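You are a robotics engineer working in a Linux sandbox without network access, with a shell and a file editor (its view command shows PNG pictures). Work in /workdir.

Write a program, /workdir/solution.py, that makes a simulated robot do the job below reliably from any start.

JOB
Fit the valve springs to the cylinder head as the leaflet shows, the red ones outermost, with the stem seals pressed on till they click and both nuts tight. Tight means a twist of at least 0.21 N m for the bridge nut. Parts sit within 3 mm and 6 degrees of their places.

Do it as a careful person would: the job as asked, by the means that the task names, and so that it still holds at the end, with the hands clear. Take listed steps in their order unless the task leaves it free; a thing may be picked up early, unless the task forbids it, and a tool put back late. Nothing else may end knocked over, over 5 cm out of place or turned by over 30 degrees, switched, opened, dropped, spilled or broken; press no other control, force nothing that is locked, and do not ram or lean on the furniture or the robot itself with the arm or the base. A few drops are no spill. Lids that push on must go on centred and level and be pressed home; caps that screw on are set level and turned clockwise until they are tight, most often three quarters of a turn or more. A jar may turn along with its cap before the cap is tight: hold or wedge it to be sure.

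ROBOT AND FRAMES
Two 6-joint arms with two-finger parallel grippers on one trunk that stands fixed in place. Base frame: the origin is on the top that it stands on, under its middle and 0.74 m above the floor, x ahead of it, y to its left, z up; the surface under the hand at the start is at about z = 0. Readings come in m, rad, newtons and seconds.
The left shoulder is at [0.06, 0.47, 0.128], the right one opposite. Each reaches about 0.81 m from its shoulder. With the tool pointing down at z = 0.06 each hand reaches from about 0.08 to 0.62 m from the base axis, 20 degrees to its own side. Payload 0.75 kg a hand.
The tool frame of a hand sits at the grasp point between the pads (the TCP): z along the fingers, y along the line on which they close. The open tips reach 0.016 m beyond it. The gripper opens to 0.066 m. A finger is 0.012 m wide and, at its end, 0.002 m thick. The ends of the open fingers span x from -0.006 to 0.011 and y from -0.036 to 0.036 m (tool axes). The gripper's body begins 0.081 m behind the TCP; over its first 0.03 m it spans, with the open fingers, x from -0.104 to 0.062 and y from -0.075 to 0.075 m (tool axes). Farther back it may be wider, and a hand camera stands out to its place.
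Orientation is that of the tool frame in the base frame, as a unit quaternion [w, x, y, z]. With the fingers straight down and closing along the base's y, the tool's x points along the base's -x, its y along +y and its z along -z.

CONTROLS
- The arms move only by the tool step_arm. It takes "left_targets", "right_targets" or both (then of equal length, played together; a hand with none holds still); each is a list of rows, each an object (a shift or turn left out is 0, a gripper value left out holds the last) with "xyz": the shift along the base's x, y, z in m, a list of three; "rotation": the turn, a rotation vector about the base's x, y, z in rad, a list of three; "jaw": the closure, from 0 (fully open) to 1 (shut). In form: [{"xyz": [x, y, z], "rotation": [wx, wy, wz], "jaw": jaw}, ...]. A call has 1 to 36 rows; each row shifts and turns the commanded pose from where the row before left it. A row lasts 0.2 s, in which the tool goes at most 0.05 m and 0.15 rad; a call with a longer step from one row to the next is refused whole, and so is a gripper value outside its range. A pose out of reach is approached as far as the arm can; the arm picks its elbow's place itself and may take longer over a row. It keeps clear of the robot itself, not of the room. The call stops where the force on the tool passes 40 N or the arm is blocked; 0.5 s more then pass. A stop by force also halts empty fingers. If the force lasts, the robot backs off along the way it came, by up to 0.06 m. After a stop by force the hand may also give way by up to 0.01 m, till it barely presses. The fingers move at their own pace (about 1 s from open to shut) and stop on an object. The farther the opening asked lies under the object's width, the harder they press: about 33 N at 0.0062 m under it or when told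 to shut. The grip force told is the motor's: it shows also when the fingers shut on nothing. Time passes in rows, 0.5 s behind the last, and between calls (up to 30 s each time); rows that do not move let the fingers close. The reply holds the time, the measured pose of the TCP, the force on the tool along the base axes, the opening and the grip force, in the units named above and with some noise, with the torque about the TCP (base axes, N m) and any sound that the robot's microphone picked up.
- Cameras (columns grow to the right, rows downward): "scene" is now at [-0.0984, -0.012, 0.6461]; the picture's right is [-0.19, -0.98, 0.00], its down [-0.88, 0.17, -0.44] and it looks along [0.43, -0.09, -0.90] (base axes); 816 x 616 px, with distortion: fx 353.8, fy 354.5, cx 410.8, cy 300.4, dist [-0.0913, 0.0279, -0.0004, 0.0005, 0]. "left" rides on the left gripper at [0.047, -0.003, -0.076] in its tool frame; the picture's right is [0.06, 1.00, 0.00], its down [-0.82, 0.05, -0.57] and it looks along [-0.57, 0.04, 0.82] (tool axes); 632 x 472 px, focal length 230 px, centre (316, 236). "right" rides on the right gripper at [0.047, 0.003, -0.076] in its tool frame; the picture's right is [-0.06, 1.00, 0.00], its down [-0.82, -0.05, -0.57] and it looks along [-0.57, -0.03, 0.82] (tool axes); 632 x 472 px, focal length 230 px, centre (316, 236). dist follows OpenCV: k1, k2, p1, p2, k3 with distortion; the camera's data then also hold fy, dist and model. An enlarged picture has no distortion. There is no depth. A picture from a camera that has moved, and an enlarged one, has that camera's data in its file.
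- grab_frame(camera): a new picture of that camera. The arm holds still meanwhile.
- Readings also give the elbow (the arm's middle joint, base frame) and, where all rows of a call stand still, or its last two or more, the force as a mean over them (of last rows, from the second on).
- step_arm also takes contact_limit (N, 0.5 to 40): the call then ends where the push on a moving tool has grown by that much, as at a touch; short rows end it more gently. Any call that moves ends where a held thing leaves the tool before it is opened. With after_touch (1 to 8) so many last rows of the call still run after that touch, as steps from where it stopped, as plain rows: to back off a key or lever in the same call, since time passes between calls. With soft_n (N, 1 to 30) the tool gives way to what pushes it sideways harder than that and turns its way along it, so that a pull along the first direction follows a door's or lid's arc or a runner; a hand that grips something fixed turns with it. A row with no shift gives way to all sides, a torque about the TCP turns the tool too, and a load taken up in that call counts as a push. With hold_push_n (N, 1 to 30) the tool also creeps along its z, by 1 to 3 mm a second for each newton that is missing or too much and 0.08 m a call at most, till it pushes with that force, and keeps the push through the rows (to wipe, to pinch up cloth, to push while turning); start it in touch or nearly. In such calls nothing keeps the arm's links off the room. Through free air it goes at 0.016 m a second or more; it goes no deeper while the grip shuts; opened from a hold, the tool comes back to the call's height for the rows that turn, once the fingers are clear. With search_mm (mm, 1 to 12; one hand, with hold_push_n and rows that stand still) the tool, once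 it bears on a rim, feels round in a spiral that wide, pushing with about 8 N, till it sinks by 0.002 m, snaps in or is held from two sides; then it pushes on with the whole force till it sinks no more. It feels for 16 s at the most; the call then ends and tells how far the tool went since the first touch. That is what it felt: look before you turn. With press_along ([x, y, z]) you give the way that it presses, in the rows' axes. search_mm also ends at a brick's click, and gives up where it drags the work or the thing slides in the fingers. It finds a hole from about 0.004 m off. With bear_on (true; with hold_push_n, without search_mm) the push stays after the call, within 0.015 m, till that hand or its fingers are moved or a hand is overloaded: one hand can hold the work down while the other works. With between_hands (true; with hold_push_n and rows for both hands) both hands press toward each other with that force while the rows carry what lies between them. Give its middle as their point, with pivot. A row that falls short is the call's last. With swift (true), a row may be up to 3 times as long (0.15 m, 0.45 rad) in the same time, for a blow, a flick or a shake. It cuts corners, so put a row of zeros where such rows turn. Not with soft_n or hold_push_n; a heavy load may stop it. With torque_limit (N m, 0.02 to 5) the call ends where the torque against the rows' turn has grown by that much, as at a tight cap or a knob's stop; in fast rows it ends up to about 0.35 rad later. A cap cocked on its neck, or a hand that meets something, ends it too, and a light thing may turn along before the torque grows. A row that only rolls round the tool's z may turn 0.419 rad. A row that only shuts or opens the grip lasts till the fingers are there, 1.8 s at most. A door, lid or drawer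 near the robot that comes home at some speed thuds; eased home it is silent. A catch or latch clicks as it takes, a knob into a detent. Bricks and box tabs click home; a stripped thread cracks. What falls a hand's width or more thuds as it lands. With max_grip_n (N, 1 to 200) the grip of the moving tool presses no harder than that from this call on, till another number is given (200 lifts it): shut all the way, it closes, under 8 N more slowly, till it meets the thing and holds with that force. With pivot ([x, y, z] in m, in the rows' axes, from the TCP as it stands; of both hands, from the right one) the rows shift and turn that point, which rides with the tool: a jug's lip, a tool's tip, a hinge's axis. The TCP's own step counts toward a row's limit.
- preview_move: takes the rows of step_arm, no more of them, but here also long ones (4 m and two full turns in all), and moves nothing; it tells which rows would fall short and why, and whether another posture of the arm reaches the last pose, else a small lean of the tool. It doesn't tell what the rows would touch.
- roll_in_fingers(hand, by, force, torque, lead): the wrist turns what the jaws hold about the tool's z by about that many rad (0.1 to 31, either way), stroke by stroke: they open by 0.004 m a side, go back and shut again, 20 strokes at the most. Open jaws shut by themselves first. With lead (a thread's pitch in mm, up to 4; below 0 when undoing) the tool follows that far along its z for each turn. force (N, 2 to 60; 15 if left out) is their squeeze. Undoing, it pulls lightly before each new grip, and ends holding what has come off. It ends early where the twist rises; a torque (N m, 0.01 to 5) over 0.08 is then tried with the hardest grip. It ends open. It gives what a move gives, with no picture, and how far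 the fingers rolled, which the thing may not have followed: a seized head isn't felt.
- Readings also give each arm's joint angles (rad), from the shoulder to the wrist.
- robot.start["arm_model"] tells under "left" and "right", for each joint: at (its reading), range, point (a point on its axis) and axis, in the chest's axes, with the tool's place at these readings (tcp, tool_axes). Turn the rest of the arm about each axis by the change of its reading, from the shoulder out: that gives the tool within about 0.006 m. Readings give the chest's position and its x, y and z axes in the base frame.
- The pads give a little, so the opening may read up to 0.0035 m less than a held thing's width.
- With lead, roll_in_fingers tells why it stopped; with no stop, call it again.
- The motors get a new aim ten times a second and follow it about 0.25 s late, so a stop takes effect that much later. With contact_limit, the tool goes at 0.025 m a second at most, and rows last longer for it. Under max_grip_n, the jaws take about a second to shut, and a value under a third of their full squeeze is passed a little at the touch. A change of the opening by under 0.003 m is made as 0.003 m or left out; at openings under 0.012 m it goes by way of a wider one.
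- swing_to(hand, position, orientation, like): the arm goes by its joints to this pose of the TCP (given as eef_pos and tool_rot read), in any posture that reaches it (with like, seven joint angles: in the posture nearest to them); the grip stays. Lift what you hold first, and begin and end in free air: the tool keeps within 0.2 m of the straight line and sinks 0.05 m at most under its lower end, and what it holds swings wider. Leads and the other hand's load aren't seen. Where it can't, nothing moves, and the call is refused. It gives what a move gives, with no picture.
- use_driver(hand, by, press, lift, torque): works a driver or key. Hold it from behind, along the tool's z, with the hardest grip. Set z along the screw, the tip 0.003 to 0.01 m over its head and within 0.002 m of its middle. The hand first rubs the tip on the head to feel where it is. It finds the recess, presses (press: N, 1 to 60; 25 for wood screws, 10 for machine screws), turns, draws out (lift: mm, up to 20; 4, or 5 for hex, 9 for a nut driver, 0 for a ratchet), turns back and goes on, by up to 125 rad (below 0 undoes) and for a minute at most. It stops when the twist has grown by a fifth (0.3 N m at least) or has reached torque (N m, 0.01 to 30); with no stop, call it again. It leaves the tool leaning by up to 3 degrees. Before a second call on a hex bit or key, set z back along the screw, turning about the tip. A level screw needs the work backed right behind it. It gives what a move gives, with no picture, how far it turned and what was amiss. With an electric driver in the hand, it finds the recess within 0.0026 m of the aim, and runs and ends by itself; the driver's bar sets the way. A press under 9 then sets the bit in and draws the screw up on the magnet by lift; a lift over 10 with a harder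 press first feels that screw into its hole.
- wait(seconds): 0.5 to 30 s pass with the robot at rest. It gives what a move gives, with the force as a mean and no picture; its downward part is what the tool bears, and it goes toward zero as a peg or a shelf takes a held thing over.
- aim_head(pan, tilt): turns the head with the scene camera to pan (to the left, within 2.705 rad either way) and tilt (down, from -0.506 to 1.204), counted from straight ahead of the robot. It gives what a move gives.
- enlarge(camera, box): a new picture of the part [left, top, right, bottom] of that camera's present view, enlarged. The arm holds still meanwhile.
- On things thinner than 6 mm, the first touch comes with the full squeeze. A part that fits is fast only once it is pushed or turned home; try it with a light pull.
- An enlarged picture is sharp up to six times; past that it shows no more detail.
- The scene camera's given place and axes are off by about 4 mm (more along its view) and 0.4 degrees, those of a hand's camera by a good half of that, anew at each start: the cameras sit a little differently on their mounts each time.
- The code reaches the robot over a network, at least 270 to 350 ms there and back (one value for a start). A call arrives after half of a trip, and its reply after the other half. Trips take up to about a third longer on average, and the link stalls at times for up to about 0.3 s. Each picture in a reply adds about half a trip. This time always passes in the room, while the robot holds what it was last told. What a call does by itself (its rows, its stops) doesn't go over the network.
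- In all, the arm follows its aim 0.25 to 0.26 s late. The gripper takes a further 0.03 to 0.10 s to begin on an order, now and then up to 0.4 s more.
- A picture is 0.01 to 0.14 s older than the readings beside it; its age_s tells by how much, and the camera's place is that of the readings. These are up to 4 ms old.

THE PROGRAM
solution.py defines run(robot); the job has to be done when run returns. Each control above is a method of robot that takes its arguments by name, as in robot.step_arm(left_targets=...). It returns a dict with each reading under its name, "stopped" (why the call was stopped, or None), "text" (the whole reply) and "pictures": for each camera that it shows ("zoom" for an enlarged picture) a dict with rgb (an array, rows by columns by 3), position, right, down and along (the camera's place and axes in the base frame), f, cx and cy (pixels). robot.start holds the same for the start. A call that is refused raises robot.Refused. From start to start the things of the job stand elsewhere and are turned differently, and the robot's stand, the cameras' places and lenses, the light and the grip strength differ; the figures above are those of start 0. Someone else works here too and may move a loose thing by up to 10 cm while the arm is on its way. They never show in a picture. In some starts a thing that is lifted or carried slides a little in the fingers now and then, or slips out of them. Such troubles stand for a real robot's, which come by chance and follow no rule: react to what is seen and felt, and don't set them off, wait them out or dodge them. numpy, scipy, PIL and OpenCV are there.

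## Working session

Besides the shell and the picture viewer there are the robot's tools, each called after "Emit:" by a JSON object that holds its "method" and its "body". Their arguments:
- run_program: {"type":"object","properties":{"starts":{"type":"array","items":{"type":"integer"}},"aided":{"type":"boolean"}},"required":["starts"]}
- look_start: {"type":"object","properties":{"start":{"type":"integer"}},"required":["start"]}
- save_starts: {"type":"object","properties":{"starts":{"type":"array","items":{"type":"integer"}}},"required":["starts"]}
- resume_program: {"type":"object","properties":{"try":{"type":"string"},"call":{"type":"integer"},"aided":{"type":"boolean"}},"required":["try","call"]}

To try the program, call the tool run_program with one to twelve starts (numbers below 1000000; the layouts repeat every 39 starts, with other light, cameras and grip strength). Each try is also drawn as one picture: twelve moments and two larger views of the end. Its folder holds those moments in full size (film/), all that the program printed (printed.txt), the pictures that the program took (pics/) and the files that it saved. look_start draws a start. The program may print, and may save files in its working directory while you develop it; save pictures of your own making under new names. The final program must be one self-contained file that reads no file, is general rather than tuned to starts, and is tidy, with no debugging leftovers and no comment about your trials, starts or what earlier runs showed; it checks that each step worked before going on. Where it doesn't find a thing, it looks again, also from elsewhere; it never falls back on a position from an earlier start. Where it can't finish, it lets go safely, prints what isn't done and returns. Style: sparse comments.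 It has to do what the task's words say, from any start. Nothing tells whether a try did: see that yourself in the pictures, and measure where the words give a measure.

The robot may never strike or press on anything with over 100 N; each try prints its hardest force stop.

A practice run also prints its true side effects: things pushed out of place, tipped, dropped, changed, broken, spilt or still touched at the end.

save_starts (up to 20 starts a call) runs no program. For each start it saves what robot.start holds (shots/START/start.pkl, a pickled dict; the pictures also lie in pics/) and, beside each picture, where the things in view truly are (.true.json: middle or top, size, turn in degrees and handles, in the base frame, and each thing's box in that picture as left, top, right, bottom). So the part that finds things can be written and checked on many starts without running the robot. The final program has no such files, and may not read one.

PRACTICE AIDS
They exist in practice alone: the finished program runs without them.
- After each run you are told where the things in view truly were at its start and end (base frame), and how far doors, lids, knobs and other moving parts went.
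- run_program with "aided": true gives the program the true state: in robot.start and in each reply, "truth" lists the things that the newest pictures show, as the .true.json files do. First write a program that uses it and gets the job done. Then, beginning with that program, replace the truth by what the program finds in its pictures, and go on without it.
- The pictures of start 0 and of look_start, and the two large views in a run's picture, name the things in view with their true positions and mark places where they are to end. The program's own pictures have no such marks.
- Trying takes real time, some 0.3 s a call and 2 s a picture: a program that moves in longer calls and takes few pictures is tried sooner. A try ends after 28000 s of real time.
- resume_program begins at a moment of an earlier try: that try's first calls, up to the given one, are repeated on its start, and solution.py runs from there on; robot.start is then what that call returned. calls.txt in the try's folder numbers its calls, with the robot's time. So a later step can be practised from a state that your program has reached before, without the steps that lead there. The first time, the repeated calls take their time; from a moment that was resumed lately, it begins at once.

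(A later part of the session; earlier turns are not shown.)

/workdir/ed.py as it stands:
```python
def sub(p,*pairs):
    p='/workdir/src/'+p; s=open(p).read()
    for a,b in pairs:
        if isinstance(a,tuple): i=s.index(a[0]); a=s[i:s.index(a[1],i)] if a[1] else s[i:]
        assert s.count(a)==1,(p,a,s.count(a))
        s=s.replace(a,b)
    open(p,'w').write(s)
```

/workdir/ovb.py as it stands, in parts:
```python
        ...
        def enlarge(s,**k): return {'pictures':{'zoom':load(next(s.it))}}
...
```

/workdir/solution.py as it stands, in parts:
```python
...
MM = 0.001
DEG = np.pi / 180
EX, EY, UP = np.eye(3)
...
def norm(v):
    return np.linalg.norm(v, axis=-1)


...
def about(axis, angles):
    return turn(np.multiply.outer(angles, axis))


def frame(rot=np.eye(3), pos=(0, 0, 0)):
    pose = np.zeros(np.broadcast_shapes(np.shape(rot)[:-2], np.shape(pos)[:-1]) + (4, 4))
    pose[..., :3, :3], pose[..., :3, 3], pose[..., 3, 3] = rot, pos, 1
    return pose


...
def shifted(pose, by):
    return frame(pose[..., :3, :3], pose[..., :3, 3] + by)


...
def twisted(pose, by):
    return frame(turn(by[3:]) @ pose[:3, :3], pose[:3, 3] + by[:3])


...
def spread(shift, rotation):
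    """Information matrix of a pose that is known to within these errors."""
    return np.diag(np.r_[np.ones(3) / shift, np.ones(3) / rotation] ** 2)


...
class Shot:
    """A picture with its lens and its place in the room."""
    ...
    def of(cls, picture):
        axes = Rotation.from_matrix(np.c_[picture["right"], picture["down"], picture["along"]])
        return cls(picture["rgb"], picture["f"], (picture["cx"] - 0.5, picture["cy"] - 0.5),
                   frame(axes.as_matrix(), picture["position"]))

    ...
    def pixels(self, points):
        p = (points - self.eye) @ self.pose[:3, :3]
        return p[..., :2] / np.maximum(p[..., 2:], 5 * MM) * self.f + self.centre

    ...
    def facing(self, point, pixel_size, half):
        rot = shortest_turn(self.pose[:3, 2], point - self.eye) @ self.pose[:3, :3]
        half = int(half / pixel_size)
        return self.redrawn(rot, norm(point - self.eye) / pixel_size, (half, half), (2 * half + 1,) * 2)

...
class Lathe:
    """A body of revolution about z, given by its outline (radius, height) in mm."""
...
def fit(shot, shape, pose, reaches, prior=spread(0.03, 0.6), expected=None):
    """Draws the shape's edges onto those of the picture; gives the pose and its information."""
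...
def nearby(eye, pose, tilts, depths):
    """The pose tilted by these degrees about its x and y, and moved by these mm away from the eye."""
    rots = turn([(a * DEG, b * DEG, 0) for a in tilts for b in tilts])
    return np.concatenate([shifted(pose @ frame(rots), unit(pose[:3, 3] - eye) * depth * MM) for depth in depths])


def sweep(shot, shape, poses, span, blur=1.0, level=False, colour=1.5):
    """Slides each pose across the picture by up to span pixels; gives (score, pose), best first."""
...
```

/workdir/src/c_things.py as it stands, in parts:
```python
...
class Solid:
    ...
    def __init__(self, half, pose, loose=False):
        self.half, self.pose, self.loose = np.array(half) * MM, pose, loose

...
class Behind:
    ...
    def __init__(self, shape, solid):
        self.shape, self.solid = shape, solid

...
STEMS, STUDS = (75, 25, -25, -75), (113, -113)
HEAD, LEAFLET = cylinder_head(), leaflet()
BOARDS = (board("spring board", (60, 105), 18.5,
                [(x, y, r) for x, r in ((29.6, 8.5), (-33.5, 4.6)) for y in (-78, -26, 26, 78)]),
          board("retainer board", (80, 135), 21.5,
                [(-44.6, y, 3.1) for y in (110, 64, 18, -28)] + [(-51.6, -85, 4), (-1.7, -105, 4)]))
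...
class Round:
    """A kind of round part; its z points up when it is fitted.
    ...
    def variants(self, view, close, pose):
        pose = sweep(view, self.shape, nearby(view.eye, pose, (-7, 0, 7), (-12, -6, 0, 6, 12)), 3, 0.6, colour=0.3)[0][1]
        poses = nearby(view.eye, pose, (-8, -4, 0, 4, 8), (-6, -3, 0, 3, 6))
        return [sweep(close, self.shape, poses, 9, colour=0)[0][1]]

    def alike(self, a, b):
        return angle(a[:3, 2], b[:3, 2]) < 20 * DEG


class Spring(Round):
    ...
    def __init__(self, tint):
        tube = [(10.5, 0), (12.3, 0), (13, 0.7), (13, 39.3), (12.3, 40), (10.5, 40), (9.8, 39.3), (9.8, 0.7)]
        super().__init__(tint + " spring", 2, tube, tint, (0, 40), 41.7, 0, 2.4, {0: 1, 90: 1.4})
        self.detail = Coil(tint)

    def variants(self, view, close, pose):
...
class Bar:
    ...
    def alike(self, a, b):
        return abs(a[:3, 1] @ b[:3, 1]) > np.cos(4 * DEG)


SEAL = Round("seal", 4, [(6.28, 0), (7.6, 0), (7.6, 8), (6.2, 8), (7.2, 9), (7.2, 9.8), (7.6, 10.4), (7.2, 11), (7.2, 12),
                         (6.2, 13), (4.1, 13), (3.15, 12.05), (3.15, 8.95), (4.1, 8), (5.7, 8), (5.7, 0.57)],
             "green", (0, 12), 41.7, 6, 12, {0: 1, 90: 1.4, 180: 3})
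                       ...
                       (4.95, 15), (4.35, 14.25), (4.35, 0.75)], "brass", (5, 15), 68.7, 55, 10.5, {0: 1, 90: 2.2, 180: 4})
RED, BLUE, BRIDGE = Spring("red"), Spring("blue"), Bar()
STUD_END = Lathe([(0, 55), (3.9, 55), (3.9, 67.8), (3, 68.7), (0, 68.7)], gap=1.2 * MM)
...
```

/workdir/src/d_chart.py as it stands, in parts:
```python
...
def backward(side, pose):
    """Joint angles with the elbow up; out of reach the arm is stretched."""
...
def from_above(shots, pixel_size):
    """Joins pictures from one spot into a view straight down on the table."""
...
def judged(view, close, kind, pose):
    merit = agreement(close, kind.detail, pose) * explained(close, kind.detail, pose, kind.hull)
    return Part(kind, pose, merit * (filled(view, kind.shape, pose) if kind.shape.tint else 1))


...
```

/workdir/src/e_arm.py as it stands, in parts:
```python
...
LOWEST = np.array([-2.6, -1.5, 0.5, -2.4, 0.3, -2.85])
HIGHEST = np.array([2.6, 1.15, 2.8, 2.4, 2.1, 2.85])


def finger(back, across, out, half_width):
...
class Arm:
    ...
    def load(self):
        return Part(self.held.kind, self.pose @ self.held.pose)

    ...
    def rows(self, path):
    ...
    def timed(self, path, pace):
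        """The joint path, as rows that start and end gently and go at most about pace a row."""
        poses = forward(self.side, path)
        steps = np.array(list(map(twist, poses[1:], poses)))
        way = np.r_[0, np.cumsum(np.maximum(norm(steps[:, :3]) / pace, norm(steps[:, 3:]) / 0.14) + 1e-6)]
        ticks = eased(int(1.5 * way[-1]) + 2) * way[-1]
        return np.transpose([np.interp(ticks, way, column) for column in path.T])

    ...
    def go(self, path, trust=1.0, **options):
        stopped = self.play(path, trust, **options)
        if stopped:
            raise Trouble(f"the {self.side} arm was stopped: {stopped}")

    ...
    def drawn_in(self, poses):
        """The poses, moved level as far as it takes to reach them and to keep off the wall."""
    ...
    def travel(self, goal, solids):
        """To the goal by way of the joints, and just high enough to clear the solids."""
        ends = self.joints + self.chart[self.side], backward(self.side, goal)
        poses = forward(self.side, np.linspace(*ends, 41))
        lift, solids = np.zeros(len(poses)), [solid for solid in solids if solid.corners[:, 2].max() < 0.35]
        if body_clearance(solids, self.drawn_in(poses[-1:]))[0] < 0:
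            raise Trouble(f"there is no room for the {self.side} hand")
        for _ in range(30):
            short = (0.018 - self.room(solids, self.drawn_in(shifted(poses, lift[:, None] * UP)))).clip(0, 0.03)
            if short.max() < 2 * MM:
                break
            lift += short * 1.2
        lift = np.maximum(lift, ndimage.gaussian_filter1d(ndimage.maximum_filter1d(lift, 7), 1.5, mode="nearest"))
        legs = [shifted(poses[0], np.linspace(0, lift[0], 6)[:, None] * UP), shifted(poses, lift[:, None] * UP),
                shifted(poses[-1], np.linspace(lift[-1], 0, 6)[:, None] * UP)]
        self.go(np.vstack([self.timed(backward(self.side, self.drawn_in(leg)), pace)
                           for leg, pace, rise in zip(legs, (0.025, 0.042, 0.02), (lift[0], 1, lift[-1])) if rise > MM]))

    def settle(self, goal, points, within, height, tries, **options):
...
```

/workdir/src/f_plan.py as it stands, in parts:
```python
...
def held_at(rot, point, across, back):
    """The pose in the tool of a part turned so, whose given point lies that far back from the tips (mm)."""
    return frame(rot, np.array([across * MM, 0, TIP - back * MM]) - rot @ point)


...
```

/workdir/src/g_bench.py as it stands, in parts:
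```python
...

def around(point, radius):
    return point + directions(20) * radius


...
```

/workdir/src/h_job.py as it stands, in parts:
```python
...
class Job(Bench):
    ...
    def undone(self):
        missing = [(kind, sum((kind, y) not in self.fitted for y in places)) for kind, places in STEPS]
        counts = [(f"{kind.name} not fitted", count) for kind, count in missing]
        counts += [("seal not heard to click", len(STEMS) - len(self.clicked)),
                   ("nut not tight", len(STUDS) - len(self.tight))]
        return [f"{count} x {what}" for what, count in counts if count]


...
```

```bash
cd /workdir && cat src/b_vision.py
```

```text
# ---------------------------------------------------------------- pictures

# hue, its tolerance and the least saturation
TINTS = {"green": (142, 21, 0.44), "red": (2, 14, 0.35), "blue": (208, 14, 0.52),
         "brass": (52, 22, 0.14), "orange": (27, 12, 0.36)}


class Shot:
    """A picture with its lens and its place in the room."""

    def __init__(self, rgb, f, centre, pose):
        self.rgb, self.f, self.centre, self.pose = rgb, f, np.array(centre), pose
        self.clear = np.ones(rgb.shape[:2], np.uint8)

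    @classmethod
    def of(cls, picture):
        axes = Rotation.from_matrix(np.c_[picture["right"], picture["down"], picture["along"]])
        return cls(picture["rgb"], picture["f"], (picture["cx"] - 0.5, picture["cy"] - 0.5),
                   frame(axes.as_matrix(), picture["position"]))

    @property
    def eye(self):
        return self.pose[:3, 3]

    def pixels(self, points):
        p = (points - self.eye) @ self.pose[:3, :3]
        return p[..., :2] / np.maximum(p[..., 2:], 5 * MM) * self.f + self.centre

    def ray(self, pixel):
        return unit(self.pose[:3, :3] @ np.r_[(pixel - self.centre) / self.f, 1])

    def at_height(self, pixel, z):
        ray = self.ray(pixel)
        return self.eye + ray * (z - self.eye[2]) / ray[2]

    def box(self, points):
        """The smallest part of the picture, of the picture's shape, that shows these points."""
        size = np.array(self.rgb.shape[1::-1])
        pixels = self.pixels(points).clip(0, size)
        half = size / 2 * np.clip((np.ptp(pixels, axis=0) / size).max(), 1 / 6, 0.99)
        middle = ((pixels.min(0) + pixels.max(0)) / 2).clip(half, size - half)
        return np.r_[middle - half, middle + half].clip(0).tolist()

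    def hide(self, points, margin=0):
        """Leaves the part of the picture that these points cover out of all fits."""
        hull = cv2.convexHull(self.pixels(points).clip(-2e4, 2e4).round().astype(np.int32))
        cv2.fillConvexPoly(self.clear, hull, 0)
        if margin:
            cv2.polylines(self.clear, [hull], True, 0, 2 * int(margin) + 1)

    def copy(self, masks=True):
        shot = copy.copy(self)
        shot.clear = self.clear.copy() if masks else np.ones_like(self.clear)
        return shot

    def covered(self, points, margin=0):
        rest = self.copy(masks=False)
        rest.hide(points, margin)
        return self.clear * (1 - rest.clear)

    def redrawn(self, rot, f, centre, size):
        """What another lens at the same spot would show."""
        def lens(f, c):
            return np.array([[f, 0, c[0]], [0, f, c[1]], [0, 0, 1]])

        warp = lens(f, centre) @ rot.T @ self.pose[:3, :3] @ np.linalg.inv(lens(self.f, self.centre))
        rgb = cv2.GaussianBlur(self.rgb, (0, 0), 0.4 * self.f / f) if self.f > 1.3 * f else self.rgb
        shot = Shot(cv2.warpPerspective(rgb, warp, size, borderMode=cv2.BORDER_REPLICATE),
                    f, centre, frame(rot, self.eye))
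        shot.clear = cv2.warpPerspective(self.clear, warp, size, flags=cv2.INTER_NEAREST)
        return shot

    def scaled(self, pixel_size):
        k = self.eye[2] / pixel_size / self.f
        return self.redrawn(self.pose[:3, :3], self.f * k, self.centre * k,
                            (int(self.rgb.shape[1] * k), int(self.rgb.shape[0] * k)))

    def facing(self, point, pixel_size, half):
        rot = shortest_turn(self.pose[:3, 2], point - self.eye) @ self.pose[:3, :3]
        half = int(half / pixel_size)
        return self.redrawn(rot, norm(point - self.eye) / pixel_size, (half, half), (2 * half + 1,) * 2)

    @cached_property
    def slopes(self):
        """The colour gradient's square, and its direction as a doubled angle (0 in grain)."""
        smooth = cv2.GaussianBlur(self.rgb.astype(np.float32), (0, 0), 0.8)
        gx, gy = (cv2.Sobel(smooth, -1, a, 1 - a, scale=1 / 8) for a in (1, 0))
        xx, xy, yy = (np.einsum("ijk,ijk->ij", a, b) for a, b in ((gx, gx), (gx, gy), (gy, gy)))
        power = xx + yy
        grain = 4 * np.median(power[::3, ::3]) + 2
        return np.dstack([power, (xx - yy) / (power + grain), 2 * xy / (power + grain)])

    @cached_property
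    def ridges(self):
        """The gradient's direction where it is steeper than round about."""
        power = self.slopes[..., 0]
        return self.slopes[..., 1:] * (power / (cv2.GaussianBlur(power, (0, 0), 2) + 1) - 0.6).clip(0, 1.3)[..., None]

    def tint(self, name, pale=False):
        """How far each pixel has this colour; if pale, any will do that stands out well from the rest."""
        hue, width, least = TINTS[name]
        smooth = cv2.GaussianBlur(self.rgb.astype(np.float32), (0, 0), 0.8)
        h, s, v = cv2.split(cv2.cvtColor(smooth + 5, cv2.COLOR_RGB2HSV))
        alike = np.clip(3 - 2 * abs((h - hue + 180) % 360 - 180) / width, 0, 1)
        strong = (s - least) / 0.12
        if pale:
            strong = np.maximum(strong, (s * v - 36 - 0.7 * np.percentile(alike * s * v, 60)) / 12)
        return alike * np.clip(strong + 0.5, 0, 1) * self.clear

    def blot(self, name, gap, pale=False):
        """The patches of this colour, with gaps of so many pixels closed."""
        disc = cv2.getStructuringElement(cv2.MORPH_ELLIPSE, (int(gap) | 1,) * 2)
        mask = cv2.morphologyEx(self.tint(name, pale), cv2.MORPH_CLOSE, disc) > 0.4
        return ndimage.binary_fill_holes(mask).astype(np.float32)

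    def sample(self, layer, pixels):
        u, v = (np.ascontiguousarray(np.atleast_2d(pixels[..., k]), np.float32) for k in (0, 1))
        return cv2.remap(layer, u, v, cv2.INTER_LINEAR)


def distinct(points, tangents, eye, gap):
    """Thins edges out where several of them fall together for this eye."""
    rays = unit(points - eye)
    across = unit(np.cross(rays, tangents))
    off, along = (norm(eye) * ways @ rays.T for ways in (across, np.cross(across, rays)))
    crowd = (np.exp(-(off / (0.3 * MM)) ** 2) * (1 - abs(along) / gap).clip(0)).sum(1)
    kept = np.arange(len(points)) * 0.618 % 1 < 1.2 / crowd
    return points[kept], tangents[kept]


class Wire:
    """Straight edges, given by their ends in mm."""
    tint = None

    def __init__(self, lines, gap):
        points, tangents = [], []
        for a, b in np.array(lines) * MM:
            count = max(1, round(norm(b - a) / gap))
            points += [a + (b - a) * (k + 0.5) / count for k in range(count)]
            tangents += [unit(b - a)] * count
        self.points, self.tangents = np.array(points), np.array(tangents)

    def edges(self, eye):
        return self.points, self.tangents


class Lathe:
    """A body of revolution about z, given by its outline (radius, height) in mm."""

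    def __init__(self, outline, tint=None, gap=1.5 * MM, foot=0):
        self.outline, self.tint, self.gap = (np.array(outline) + (0, foot)) * MM, tint, gap
        self.radius, self.top = self.outline.max(0)
        self.bottom = self.outline[:, 1].min()
        self.size = np.hypot(self.radius, self.top)
        self.grain = self.size / 100
        self.hull = np.vstack([circle(24) * r + UP * z for r, z in self.outline])
        matter = np.zeros(self.cells(self.outline).max(0)[::-1] + 3, np.uint8)
        self.matter = cv2.erode(cv2.fillPoly(matter, [self.cells(self.outline)], 1), np.ones((3, 3)))
        self.views = {}

    def cells(self, outline):
        return ((outline - (0, self.bottom)) * 1e4 + (0, 1)).round().astype(np.int32)

    def holds(self, points):
        col, row = np.moveaxis(self.cells(np.stack([norm(points[..., :2]), points[..., 2]], -1)), -1, 0)
        return self.matter[row.clip(0, len(self.matter) - 1), col.clip(0, self.matter.shape[1] - 1)] > 0

    def shown(self, points, tangents, eye):
        points, tangents = np.vstack(points), np.vstack(tangents)
        rays = points[:, None] + unit(eye - points)[:, None] * (np.linspace(0.09, 1, 36) ** 2 * 0.04)[:, None]
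        free = ~self.holds(rays).any(1)
        return distinct(points[free], tangents[free], eye, self.gap)

    def seen_from(self, eye):
        points, tangents = [], []
        for (r, z), (r2, z2) in zip(self.outline, np.roll(self.outline, -1, 0)):
            if r > 0:
                ring = circle(int(2 * np.pi * r / self.gap))
                points.append(ring * r + UP * z)
                tangents.append(np.cross(UP, ring))
            if r == r2 and z2 > z + self.gap and eye[0] > r > 0:
                heights = np.arange(z + self.gap / 2, z2, self.gap)[:, None]
                for side in (-1, 1):
                    points.append(turn(UP * side * np.arccos(r / eye[0])) @ EX * r + UP * heights)
                    tangents.append(UP + 0 * heights)
        return self.shown(points, tangents, eye)

    def edges(self, eye):
        key = round(angle(eye, UP) / (2 * DEG)), round(np.log(norm(eye)) * 4)
        if key not in self.views:
            self.views[key] = self.seen_from(turn(EY * key[0] * 2 * DEG) @ UP * np.exp(key[1] / 4))
        rot = turn(UP * np.arctan2(eye[1], eye[0]))
        return tuple(a @ rot.T for a in self.views[key])


class Coil(Lathe):
    """A spring: two end rings and the wire between them."""
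    RING = [(10.5, 16.9), (12.3, 16.9), (13, 17.6), (13, 19.3), (12.3, 20), (10.5, 20), (9.8, 19.3), (9.8, 17.6)]
    mean, wire, pitch = 11.4 * MM, 1.55 * MM, 7.45 * MM

    def __init__(self, tint):
        super().__init__(self.RING, tint, 2 * MM)
        end = self.top - self.wire
        self.core = np.vstack([self.helix(np.linspace(-end, end, 220))]
                              + [circle(44) * self.mean + UP * z for z in (-end, end)])

    def helix(self, z):
        phase = z / self.pitch * 2 * np.pi
        return np.c_[self.mean * np.cos(phase), self.mean * np.sin(phase), z]

    def holds(self, points):
        x, y, z = np.moveaxis(points, -1, 0)
        beside = (z - self.pitch * (np.arctan2(y, x) / (2 * np.pi) - 0.5)) % self.pitch - self.pitch / 2
        in_wire = (np.hypot(np.hypot(x, y) - self.mean, beside) < 0.9 * self.wire) & (abs(z) < self.top - self.wire)
        return in_wire | super().holds(np.stack([x, y, abs(z)], -1))

    def edges(self, eye):
        ring = circle(32)
        points = [ring * r + UP * z * end for r, z in self.outline[2:7] for end in (-1, 1)]
        tangents = [np.cross(UP, ring)] * len(points)
        core = self.helix(np.linspace(-1, 1, 150) * (self.top - 3 * self.wire))
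        along = unit(np.cross(UP, core) + UP * self.pitch / (2 * np.pi))
        aside = unit(np.cross(along, eye - core)) * self.wire
        return self.shown(points + [core + aside, core - aside], tangents + [along, along], eye)


class Block:
    """A box with upright holes; its half sizes and its holes (y, radius) in mm."""

    def __init__(self, half, holes=(), tint=None, gap=4 * MM):
        self.half, self.tint, self.gap = np.array(half) * MM, tint, gap
        corners = np.array(list(itertools.product((-1, 1), repeat=3)))
        self.hull, self.size = corners * self.half, norm(self.half)
        self.grain = self.size / 300
        self.sides = [(a + b, Wire([(a * half, b * half)], gap))
                      for a, b in itertools.combinations(corners, 2) if (a != b).sum() == 1]
        self.holes = [(y * MM, r * MM) for y, r in holes]

    def edges(self, eye):
        found = [wire.edges(eye) for side, wire in self.sides if (side * eye > 2 * self.half).any()]
        for y, r in self.holes:
            ring = circle(int(12 * r / self.gap))
            found.append((ring * r + (0, y, np.sign(eye[2]) * self.half[2]), np.cross(UP, ring)))
        return tuple(np.vstack(column) for column in zip(*found))


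class Group:
    """Several shapes, each at its offset."""
    tint = None

    def __init__(self, pieces):
        self.pieces = pieces

    def edges(self, eye):
        found = [(shape.edges(eye - at), at) for shape, at in self.pieces]
        return np.vstack([e[0] + at for e, at in found]), np.vstack([e[1] for e, _ in found])


def drawn(shot, shape, pose):
    """The shape's edge points in the room, their pixels and their normals in the picture."""
    points, tangents = shape.edges(carry(inv(pose), shot.eye))
    points = carry(pose, points)
    pixels = shot.pixels(points)
    along = unit(shot.pixels(points + 1e-5 * tangents @ pose[:3, :3].T) - pixels)
    return points, pixels, along[:, ::-1] * (-1, 1)


def doubled(normals):
    return np.c_[normals[:, 0] ** 2 - normals[:, 1] ** 2, 2 * normals[:, 0] * normals[:, 1]]


def rim(pixels):
    """Which points lie on the outline, and the way out from each of them."""
    ways = circle(32)[:, :2]
    reach = pixels @ ways.T
    reach -= reach.max(0)
    outer = reach.max(1) > -0.01 * np.ptp(pixels, axis=0).max()
    return outer, ways[reach.argmax(1)[outer]]


def trace(shot, pixels, normals, reach):
    """For each edge point, how far off the picture's edge lies and how plain that is."""
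    pace = max(0.5, reach / 10)
    steps = np.arange(-reach - pace, reach + 1.1 * pace, pace)
    grid = pixels[:, None] + steps[:, None] * normals[:, None]
    slopes = shot.sample(shot.slopes, grid)
    plain = np.einsum("nsk,nk->ns", slopes[..., 1:], doubled(normals))
    power = np.sqrt(slopes[..., 0] * (1 + plain).clip(0))
    before, middle, after = power[:, :-2], power[:, 1:-1], power[:, 2:]
    merit = ((middle >= before) & (middle > after) & (plain[:, 1:-1] > 0.25)) * plain[:, 1:-1] \
        * np.sqrt(middle) * np.exp(-1.5 * (steps[1:-1] / reach) ** 2)
    best = np.arange(len(pixels)), merit.argmax(1)
    bend = np.minimum(before[best] + after[best] - 2 * middle[best], -1e-6)
    offset = steps[1:-1][best[1]] + pace * (0.5 * (before[best] - after[best]) / bend).clip(-1, 1)
    in_view = shot.sample(shot.clear, grid).all(1)
    return offset, plain[:, 1:-1][best] * (merit[best] > 0) * in_view, in_view


def pulled(shot, pose, points, normals, offset, trust, scale, prior, expected):
    """One robust step that moves the points' pixels by their offsets; gives the pose and its information."""
    local = (points - shot.eye) @ shot.pose[:3, :3]
    by_shift = np.c_[normals, -(normals * local[:, :2]).sum(1) / local[:, 2]] * shot.f / local[:, 2:]
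    by_shift = by_shift @ shot.pose[:3, :3].T
    slope = np.c_[by_shift, np.cross(points - pose[:3, 3], by_shift)]
    step, pull = np.zeros(6), prior @ twist(expected, pose)
    for ease in (3, 2, 1, 1, 1):
        weight = trust / (1 + ((offset - slope @ step) / (scale * ease)) ** 2)
        weight *= min(1, 30 / (weight.sum() + 1e-9)) / scale ** 2
        information = slope.T @ (slope * weight[:, None])
        step = np.linalg.solve(information + prior, slope.T @ (weight * offset) + pull)
    return twisted(pose, step), information


def fit(shot, shape, pose, reaches, prior=spread(0.03, 0.6), expected=None):
    """Draws the shape's edges onto those of the picture; gives the pose and its information."""
    expected = pose if expected is None else expected
    for reach in reaches:
        points, pixels, normals = drawn(shot, shape, pose)
        offset, plain, _ = trace(shot, pixels, normals, reach)
        pose, information = pulled(shot, pose, points, normals, offset, plain, max(0.45, reach / 4), prior, expected)
    return pose, information


class Patch:
    """The part of a picture that a mask marks, for shapes to be drawn onto."""

    def __init__(self, shot, mask):
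        inside = mask.astype(np.uint8)
        gaps = [cv2.distanceTransform(side, cv2.DIST_L2, 5).clip(0, 99) for side in (1 - inside, inside)]
        beyond = cv2.GaussianBlur(gaps[0] - gaps[1], (0, 0), 0.8)
        clear = cv2.erode(shot.clear, np.ones((5, 5)), borderValue=0)
        self.shot, self.field = shot, np.dstack([beyond, clear, *np.gradient(beyond)[::-1]])
        border = np.argwhere((inside - cv2.erode(inside, np.ones((3, 3)))) * clear)[:, ::-1]
        self.border = border[::len(border) // 350 + 1]

    def at(self, pixels):
        """How far the pixels lie beyond the patch, whether they are in view, and the way out."""
        field = self.shot.sample(self.field, pixels)[0]
        return field[:, 0], field[:, 1] > 0.9, unit(field[:, 2:])

    def fit_outline(self, shape, pose):
        shot, expected = self.shot, pose
        for scale in (4, 3, 3, 2, 2, 1.5, 1.5, 1):
            corners = carry(pose, shape.hull)
            order = cv2.convexHull(shot.pixels(corners).astype(np.float32), returnPoints=False)[:, 0]
            corners = corners[np.r_[order, order[0]]]
            way = np.r_[0, np.cumsum(norm(np.diff(shot.pixels(corners), axis=0)))]
            points = np.transpose([np.interp(np.linspace(0, way[-1], 80, False), way, column) for column in corners.T])
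            pixels = shot.pixels(points)
            normals = unit(np.roll(pixels, -1, 0) - np.roll(pixels, 1, 0))[:, ::-1] * (1, -1)
            beyond, clear, out = self.at(pixels)
            trust = (out * normals).sum(1).clip(0) * clear * self.at(pixels - beyond[:, None] * normals)[1]
            pose, _ = pulled(shot, pose, points, normals, -beyond, trust, scale, spread(0.015, 0.4), expected)
        return pose

    def fit_wire(self, coil, pose, scales):
        """Draws a coil's wire onto the patch; gives a score and the pose."""
        if len(self.border) < 20:
            return 0, pose
        shot, expected, (beyond, _, out) = self.shot, pose, self.at(self.border)
        border = self.border - out * beyond[:, None]
        for scale in scales:
            core = carry(pose, coil.core)
            pixels, radius = shot.pixels(core), coil.wire * shot.f / norm(core - shot.eye)
            gap, nearest = cKDTree(pixels).query(border)
            normals = unit(border - pixels[nearest])
            beyond, clear, away = self.at(pixels)
            beyond += 0.6 * radius
            bare = (beyond > 0) & clear
            offset = np.r_[gap - radius[nearest], beyond[bare]]
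            trust = np.r_[0.1 + ((normals * out).sum(1) > 0), np.ones(bare.sum())]
            pose, _ = pulled(shot, pose, np.r_[core[nearest], core[bare]], np.r_[normals, -away[bare]],
                             offset, trust, scale, spread(0.015, 0.8), expected)
        return np.sum(1 / (1 + offset ** 2)) - bare.sum(), pose


def agreement(shot, shape, pose, reach=1.5):
    """The share of the shape's edges in view that the picture shows, in the direction that fares worst."""
    _, pixels, normals = drawn(shot, shape, pose)
    offset, plain, in_view = trace(shot, pixels, normals, reach)
    weights = (normals @ circle(12)[:6, :2].T) ** 2 * in_view[:, None]
    return ((plain * np.exp(-(offset / reach) ** 2)) @ weights / (weights.sum(0) + 3 + 0.04 * in_view.sum())).min()


def nearby(eye, pose, tilts, depths):
    """The pose tilted by these degrees about its x and y, and moved by these mm away from the eye."""
    rots = turn([(a * DEG, b * DEG, 0) for a in tilts for b in tilts])
    return np.concatenate([shifted(pose @ frame(rots), unit(pose[:3, 3] - eye) * depth * MM) for depth in depths])


def sweep(shot, shape, poses, span, blur=1.0, level=False, colour=1.5):
    """Slides each pose across the picture by up to span pixels; gives (score, pose), best first."""
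    ways = cv2.GaussianBlur(shot.ridges * shot.clear[..., None], (0, 0), blur)
    layers = [ways[..., 0], ways[..., 1]]
    if shape.tint and colour:
        layers.append(cv2.GaussianBlur(shot.blot(shape.tint, 7, True), (0, 0), blur))
    padded = np.pad(layers, ((0, 0), (2 * span + 1,) * 2, (2 * span + 1,) * 2))
    windows = np.lib.stride_tricks.sliding_window_view(padded, (2 * span + 1,) * 2, (1, 2))
    grid = np.arange(-span, span + 1) / max(span, 1)
    far = 0.05 * (grid[:, None] ** 2 + grid ** 2)

    def summed(layer, pixels, weights):
        u, v = (pixels.round().astype(int) + span + 1).clip(0, np.array(windows.shape[2:0:-1]) - 1).T
        return np.tensordot(weights.astype(np.float32), windows[layer, v, u], 1)

    drawings = [drawn(shot, shape, pose)[1:] for pose in poses]
    usual, found = np.mean([len(pixels) for pixels, _ in drawings]), []
    for pose, (pixels, normals) in zip(poses, drawings):
        score = (sum(summed(k, pixels, doubled(normals)[:, k]) for k in (0, 1)) - 0.15 * len(pixels)) / usual - far
        if shape.tint and colour:
            outer, out = rim(pixels)
            beside = np.r_[pixels[outer] - 2 * out, pixels[outer] + 2 * out]
            score += summed(2, beside, np.repeat((colour, -colour), len(out)) / len(out))
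        v, u = np.unravel_index(score.argmax(), score.shape)
        here = shot.pixels(pose[:3, 3])
        there = here + (u - span, v - span)
        if level:
            pose = frame(pose[:3, :3], shot.at_height(there, pose[2, 3]))
        else:
            swing = frame(shortest_turn(shot.ray(here), shot.ray(there)))
            pose = shifted(swing @ shifted(pose, -shot.eye), shot.eye)
        found.append((score[v, u], pose))
    return sorted(found, key=lambda item: -item[0])


def explained(shot, shape, pose, hull):
    """The share of the picture's edges within the part's outline that the shape accounts for."""
    _, pixels, normals = drawn(shot, shape, pose)
    stroke = normals[:, ::-1] * (-1, 1) * 0.6 * shape.gap * shot.f / norm(pose[:3, 3] - shot.eye)
    lines = np.ones(shot.clear.shape, np.uint8)
    cv2.polylines(lines, np.stack([pixels - stroke, pixels + stroke], 1).round().astype(np.int32), False, 0)
    weight = shot.slopes[..., 0] ** 0.5 * norm(shot.slopes[..., 1:]) ** 2 * shot.covered(carry(pose, hull), 3)
    near = np.exp(-(cv2.distanceTransform(lines, cv2.DIST_L2, 3) / 2.5) ** 2)
    return (weight * near).sum() / (weight.sum() + 1e-6)


def filled(shot, shape, pose):
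    """How far the shape's outline and the patch of its colour are the same."""
    inside, blot = shot.covered(carry(pose, shape.hull)), shot.blot(shape.tint, 7, True)
    near = cv2.dilate(inside, np.ones((15, 15)))
    return (blot * inside).sum() / (np.maximum(blot * near, inside).sum() + 1e-6)
```

```bash
cd /workdir && cat build.py; ./py build.py final; awk 'length>120' solution.py | wc -l; ./py -c "import pyflakes" 2>&1 | tail -1
```

```text
# build.py final | dev [exp.py] [NAME=value ...]
import sys,glob
src=''.join(open(f).read() for f in sorted(glob.glob('/workdir/src/[a-y]_*.py')))
if sys.argv[1]=='final':
    out=''.join(l for l in src.splitlines(True) if not l.rstrip().endswith('#dev'))
else:
    out=src+open('/workdir/src/z_dev.py').read()
    for a in sys.argv[2:]:
        out+='\n'+(open(a).read() if a.endswith('.py') else a+'\n')
compile(out,'solution.py','exec'); open('/workdir/solution.py','w').write(out); print(len(out.splitlines()),'lines')
1982 lines
24
ModuleNotFoundError: No module named 'pyflakes'
```

```bash
cd /workdir && awk 'length>120 && !/#dev$/ {print FILENAME": "$0}' src/[a-y]_*.py | sed 's/^src\///' 
```

```text
c_things.py:         self.shape = self.detail = Lathe(outline, tint, (0.6 + height / 16) * MM if height < 20 else 1.5 * MM, -height / 2)
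c_things.py:         pose = sweep(view, self.shape, nearby(view.eye, pose, (-7, 0, 7), (-12, -6, 0, 6, 12)), 3, 0.6, colour=0.3)[0][1]
c_things.py: SEAL = Round("seal", 4, [(6.28, 0), (7.6, 0), (7.6, 8), (6.2, 8), (7.2, 9), (7.2, 9.8), (7.6, 10.4), (7.2, 11), (7.2, 12),
c_things.py:                        (4.95, 15), (4.35, 14.25), (4.35, 0.75)], "brass", (5, 15), 68.7, 55, 10.5, {0: 1, 90: 2.2, 180: 4})
d_chart.py:     return shot.facing(point, max(kind.detail.grain, 0.7 * native), (1.5 if isinstance(kind, Spring) else 1.3) * kind.size)
d_chart.py:         return [judged(view, close, kind, fit(close, kind.detail, variant, (4, 2.5, 2, 1.5, 1.5), spread(0.006, 0.2))[0])
d_chart.py:         if not any(kind.alike(pose, other) and norm(view.pixels(pose[:3, 3]) - view.pixels(other[:3, 3])) < 8 for other in tried):
e_arm.py:         self.joints = backward(self.side, frame(Rotation.from_quat((x, y, z, w)).as_matrix(), reply[self.side + "_eef_pos"]))
e_arm.py:         return sides * (np.array([4.2, 6.5, 7.5, 2.3, 2, 3.8]) * 1e-3 + 0.026 * out) - 0.06 * out - (0, 0.008, 0.003, 0, 0, 0)
e_arm.py:                            for leg, pace, rise in zip(legs, (0.025, 0.042, 0.02), (lift[0], 1, lift[-1])) if rise > MM]))
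e_arm.py:         return ((backward(self.side, shifted(self.pose, way * 0.005)) - backward(self.side, self.pose)) / 0.0015).clip(-1, 1)
f_plan.py:         for lean, z, across, back in itertools.product(np.arange(-180, 180, 7.5), middles, (1, 3.5, 6), (1, 2.5, 4, 6, 8.5)):
f_plan.py:             found.append((held_at(about(EX, side * np.pi / 2), 0 * UP, across, back), 2 * kind.top, 1 - back / 10 + abs(across - 3.5) / 15))
f_plan.py:     """What speaks against each of these poses of the tool: lean, posture, past failures, little room, a blocked view."""
f_plan.py:     few = np.concatenate([rows[costs[rows].argsort()[:4]] for rows in (np.flatnonzero(leans == lean) for lean in set(leans))])
g_bench.py:         view = from_above([Shot.of(self.robot.enlarge(camera="scene", box=box)["pictures"]["zoom"]) for box in boxes], 0.5 * MM)
g_bench.py:         for fixture, middle in ((HEAD, (0.28, 0)), (BOARDS[0], (0.3, 0.29)), (BOARDS[1], (0.3, -0.32)), (LEAFLET, (0.48, 0))):
g_bench.py:         wide = [twisted(place, np.r_[ray * depth * MM, ray * roll * DEG]) for depth in (-6, 0, 6) for roll in range(-8, 9, 2)]
g_bench.py:                 again = any(part.kind.alike(part.pose, pose) and norm(pose[:3, 3] - part.middle) < 4 * MM for pose in seen)
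g_bench.py:                     self.loose = [other for other in self.loose if other is part or norm(other.middle - part.middle) > 0.006]
g_bench.py:         poses = [twisted(load.pose, np.r_[0 * UP, arm.pose[:3, 1] * a * DEG]) for a in sorted(range(-60, 61, 10), key=abs)]
h_job.py: STEPS = [(SEAL, STEMS[::-1]), (RED, STEMS[::-3]), (BLUE, STEMS[2:0:-1]), (RETAINER, STEMS), (BRIDGE, (0,)), (NUT, STUDS)]
h_job.py:         if aside > (5 if kind is NUT else 2.6) * MM or not -3 * MM < height < kind.slack or tilt > (10 if kind is SEAL else 5.5) * DEG:
h_job.py:     print("Not done: " + ", ".join(job.undone()) + "." if job.undone() else "All parts are fitted and both nuts are tight.")
```

```bash
cd /workdir && cat > tmp/edit5.py <<'E'
from ed import sub
sub('c_things.py',
('''        self.shape = self.detail = Lathe(outline, tint, (0.6 + height / 16) * MM if height < 20 else 1.5 * MM, -height / 2)
''','''        gap = 0.6 + height / 16 if height < 20 else 1.5
        self.shape = self.detail = Lathe(outline, tint, gap * MM, -height / 2)
'''),
('''        pose = sweep(view, self.shape, nearby(view.eye, pose, (-7, 0, 7), (-12, -6, 0, 6, 12)), 3, 0.6, colour=0.3)[0][1]
''','''        poses = nearby(view.eye, pose, (-7, 0, 7), (-12, -6, 0, 6, 12))
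        pose = sweep(view, self.shape, poses, 3, 0.6, colour=0.3)[0][1]
'''),
(('SEAL = Round(','RED, BLUE, BRIDGE'),'''SEAL = Round("seal", 4, [(6.28, 0), (7.6, 0), (7.6, 8), (6.2, 8), (7.2, 9), (7.2, 9.8), (7.6, 10.4), (7.2, 11),
                         (7.2, 12), (6.2, 13), (4.1, 13), (3.15, 12.05), (3.15, 8.95), (4.1, 8), (5.7, 8), (5.7, 0.57)],
             "green", band=(0, 12), entry=41.7, seat=6, slack=12, rests={0: 1, 90: 1.4, 180: 3})
RETAINER = Round("retainer", 4, [(4.9, 0), (8, 0), (9, 1), (9, 5), (12.86, 5), (13.4, 5.54), (13.4, 9.46), (12.86, 10),
                                 (5.43, 10), (3.9, 8.6), (3.9, 1)],
                 None, band=(5, 10), entry=41.7, seat=35, slack=2.6, rests={0: 1, 40: 1.3, 78: 1.8, 90: 2.4, 180: 4.2})
NUT = Round("nut", 2, [(4.95, 0), (8.45, 0), (9, 0.55), (9, 5), (14.45, 5), (15, 5.55), (15, 14.45), (14.45, 15),
                       (4.95, 15), (4.35, 14.25), (4.35, 0.75)],
            "brass", band=(5, 15), entry=68.7, seat=55, slack=10.5, rests={0: 1, 90: 2.2, 180: 4})
'''),
('''super().__init__(tint + " spring", 2, tube, tint, (0, 40), 41.7, 0, 2.4, {0: 1, 90: 1.4})''',
 '''super().__init__(tint + " spring", 2, tube, tint,
                         band=(0, 40), entry=41.7, seat=0, slack=2.4, rests={0: 1, 90: 1.4})'''))
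sub('d_chart.py',
('''    return shot.facing(point, max(kind.detail.grain, 0.7 * native), (1.5 if isinstance(kind, Spring) else 1.3) * kind.size)
''','''    half = (1.5 if isinstance(kind, Spring) else 1.3) * kind.size
    return shot.facing(point, max(kind.detail.grain, 0.7 * native), half)
'''),
('''        return [judged(view, close, kind, fit(close, kind.detail, variant, (4, 2.5, 2, 1.5, 1.5), spread(0.006, 0.2))[0])
                for variant in (kind.variants(view, close, pose) if vary else [pose])]
''','''        fits = [fit(close, kind.detail, variant, (4, 2.5, 2, 1.5, 1.5), spread(0.006, 0.2))[0]
                for variant in (kind.variants(view, close, pose) if vary else [pose])]
        return [judged(view, close, kind, fitted) for fitted in fits]

    def same(a, b):
        return kind.alike(a, b) and norm(view.pixels(a[:3, 3]) - view.pixels(b[:3, 3])) < 8
'''),
('''not any(kind.alike(pose, other) and norm(view.pixels(pose[:3, 3]) - view.pixels(other[:3, 3])) < 8 for other in tried)''','''not any(same(pose, other) for other in tried)'''))
sub('e_arm.py',
('''        self.joints = backward(self.side, frame(Rotation.from_quat((x, y, z, w)).as_matrix(), reply[self.side + "_eef_pos"]))
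''','''        rot = Rotation.from_quat((x, y, z, w)).as_matrix()
        self.joints = backward(self.side, frame(rot, reply[self.side + "_eef_pos"]))
'''),
('''        return sides * (np.array([4.2, 6.5, 7.5, 2.3, 2, 3.8]) * 1e-3 + 0.026 * out) - 0.06 * out - (0, 0.008, 0.003, 0, 0, 0)
''','''        return sides * (FRICTION + 0.026 * out) - SAG - 0.06 * out
'''),
('''HIGHEST = np.array([2.6, 1.15, 2.8, 2.4, 2.1, 2.85])
''','''HIGHEST = np.array([2.6, 1.15, 2.8, 2.4, 2.1, 2.85])
FRICTION, SAG = np.array([4.2, 6.5, 7.5, 2.3, 2, 3.8]) / 1000, np.array([0, 8, 3, 0, 0, 0]) / 1000
'''),
('''        self.go(np.vstack([self.timed(backward(self.side, self.drawn_in(leg)), pace)
                           for leg, pace, rise in zip(legs, (0.025, 0.042, 0.02), (lift[0], 1, lift[-1])) if rise > MM]))
''','''        paths = [self.timed(backward(self.side, self.drawn_in(leg)), pace)
                 for leg, pace, rise in zip(legs, (0.025, 0.042, 0.02), (lift[0], 1, lift[-1])) if rise > MM]
        self.go(np.vstack(paths))
'''),
('''        return ((backward(self.side, shifted(self.pose, way * 0.005)) - backward(self.side, self.pose)) / 0.0015).clip(-1, 1)
''','''        turned = backward(self.side, shifted(self.pose, way * 0.005)) - backward(self.side, self.pose)
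        return (turned / 0.0015).clip(-1, 1)
'''))
sub('f_plan.py',
('''        for lean, z, across, back in itertools.product(np.arange(-180, 180, 7.5), middles, (1, 3.5, 6), (1, 2.5, 4, 6, 8.5)):
''','''        leans = np.arange(-180, 180, 7.5)
        for lean, z, across, back in itertools.product(leans, middles, (1, 3.5, 6), (1, 2.5, 4, 6, 8.5)):
'''),
('''            found.append((held_at(about(EX, side * np.pi / 2), 0 * UP, across, back), 2 * kind.top, 1 - back / 10 + abs(across - 3.5) / 15))
''','''            pose = held_at(about(EX, side * np.pi / 2), 0 * UP, across, back)
            found.append((pose, 2 * kind.top, 1 - back / 10 + abs(across - 3.5) / 15))
'''),
('''of these poses of the tool: lean, posture, past failures, little room, a blocked view.''','''of these poses of the tool: lean, posture, failures, little room, a blocked view.'''),
('''    few = np.concatenate([rows[costs[rows].argsort()[:4]] for rows in (np.flatnonzero(leans == lean) for lean in set(leans))])
''','''    groups = [np.flatnonzero(leans == lean) for lean in set(leans)]
    few = np.concatenate([rows[costs[rows].argsort()[:4]] for rows in groups])
'''))
sub('g_bench.py',
('''        view = from_above([Shot.of(self.robot.enlarge(camera="scene", box=box)["pictures"]["zoom"]) for box in boxes], 0.5 * MM)
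''','''        tiles = [Shot.of(self.robot.enlarge(camera="scene", box=box)["pictures"]["zoom"]) for box in boxes]
        view = from_above(tiles, 0.5 * MM)
'''),
('''in ((HEAD, (0.28, 0)), (BOARDS[0], (0.3, 0.29)), (BOARDS[1], (0.3, -0.32)), (LEAFLET, (0.48, 0))):''','''in SEARCH_AREAS.items():'''),
('''def around(point, radius):''','''SEARCH_AREAS = {HEAD: (0.28, 0), BOARDS[0]: (0.3, 0.29), BOARDS[1]: (0.3, -0.32), LEAFLET: (0.48, 0)}


def around(point, radius):'''),
('''        wide = [twisted(place, np.r_[ray * depth * MM, ray * roll * DEG]) for depth in (-6, 0, 6) for roll in range(-8, 9, 2)]
''','''        wide = [twisted(place, np.r_[ray * depth * MM, ray * roll * DEG])
                for depth in (-6, 0, 6) for roll in range(-8, 9, 2)]
'''),
('''                again = any(part.kind.alike(part.pose, pose) and norm(pose[:3, 3] - part.middle) < 4 * MM for pose in seen)
''','''                again = any(part.kind.alike(part.pose, pose) and norm(pose[:3, 3] - part.middle) < 4 * MM
                            for pose in seen)
'''),
('''                    self.loose = [other for other in self.loose if other is part or norm(other.middle - part.middle) > 0.006]
''','''                    self.loose = [other for other in self.loose
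                                  if other is part or norm(other.middle - part.middle) > 0.006]
'''),
('''        poses = [twisted(load.pose, np.r_[0 * UP, arm.pose[:3, 1] * a * DEG]) for a in sorted(range(-60, 61, 10), key=abs)]
''','''        swings = sorted(range(-60, 61, 10), key=abs)
        poses = [twisted(load.pose, np.r_[0 * UP, arm.pose[:3, 1] * swing * DEG]) for swing in swings]
'''))
sub('h_job.py',
('''(BLUE, STEMS[2:0:-1]), (RETAINER, STEMS), (BRIDGE, (0,)), (NUT, STUDS)]''','''(BLUE, STEMS[2:0:-1]),
         (RETAINER, STEMS), (BRIDGE, (0,)), (NUT, STUDS)]'''),
('''        if aside > (5 if kind is NUT else 2.6) * MM or not -3 * MM < height < kind.slack or tilt > (10 if kind is SEAL else 5.5) * DEG:
''','''        true = aside < (5 if kind is NUT else 2.6) * MM and tilt < (10 if kind is SEAL else 5.5) * DEG
        if not (true and -3 * MM < height < kind.slack):
'''),
('''    print("Not done: " + ", ".join(job.undone()) + "." if job.undone() else "All parts are fitted and both nuts are tight.")''','''    undone = ", ".join(job.undone())
    print(f"Not done: {undone}." if undone else "All parts are fitted and both nuts are tight.")'''))
E
./py tmp/edit5.py; sed -i 's/        true = aside/        square = aside/; s/if not (true and -3/if not (square and -3/' src/h_job.py; ./py build.py final; awk 'length>120' solution.py | cut -c1-80; ./py build.py dev; ./py plansim.py 0 "[19]" | cut -c1-200
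```

```text
2009 lines
2128 lines
19 head [ 0.32 -0.05] grips 17 19s sea-75: l180 (10,-11) r90 L45
```

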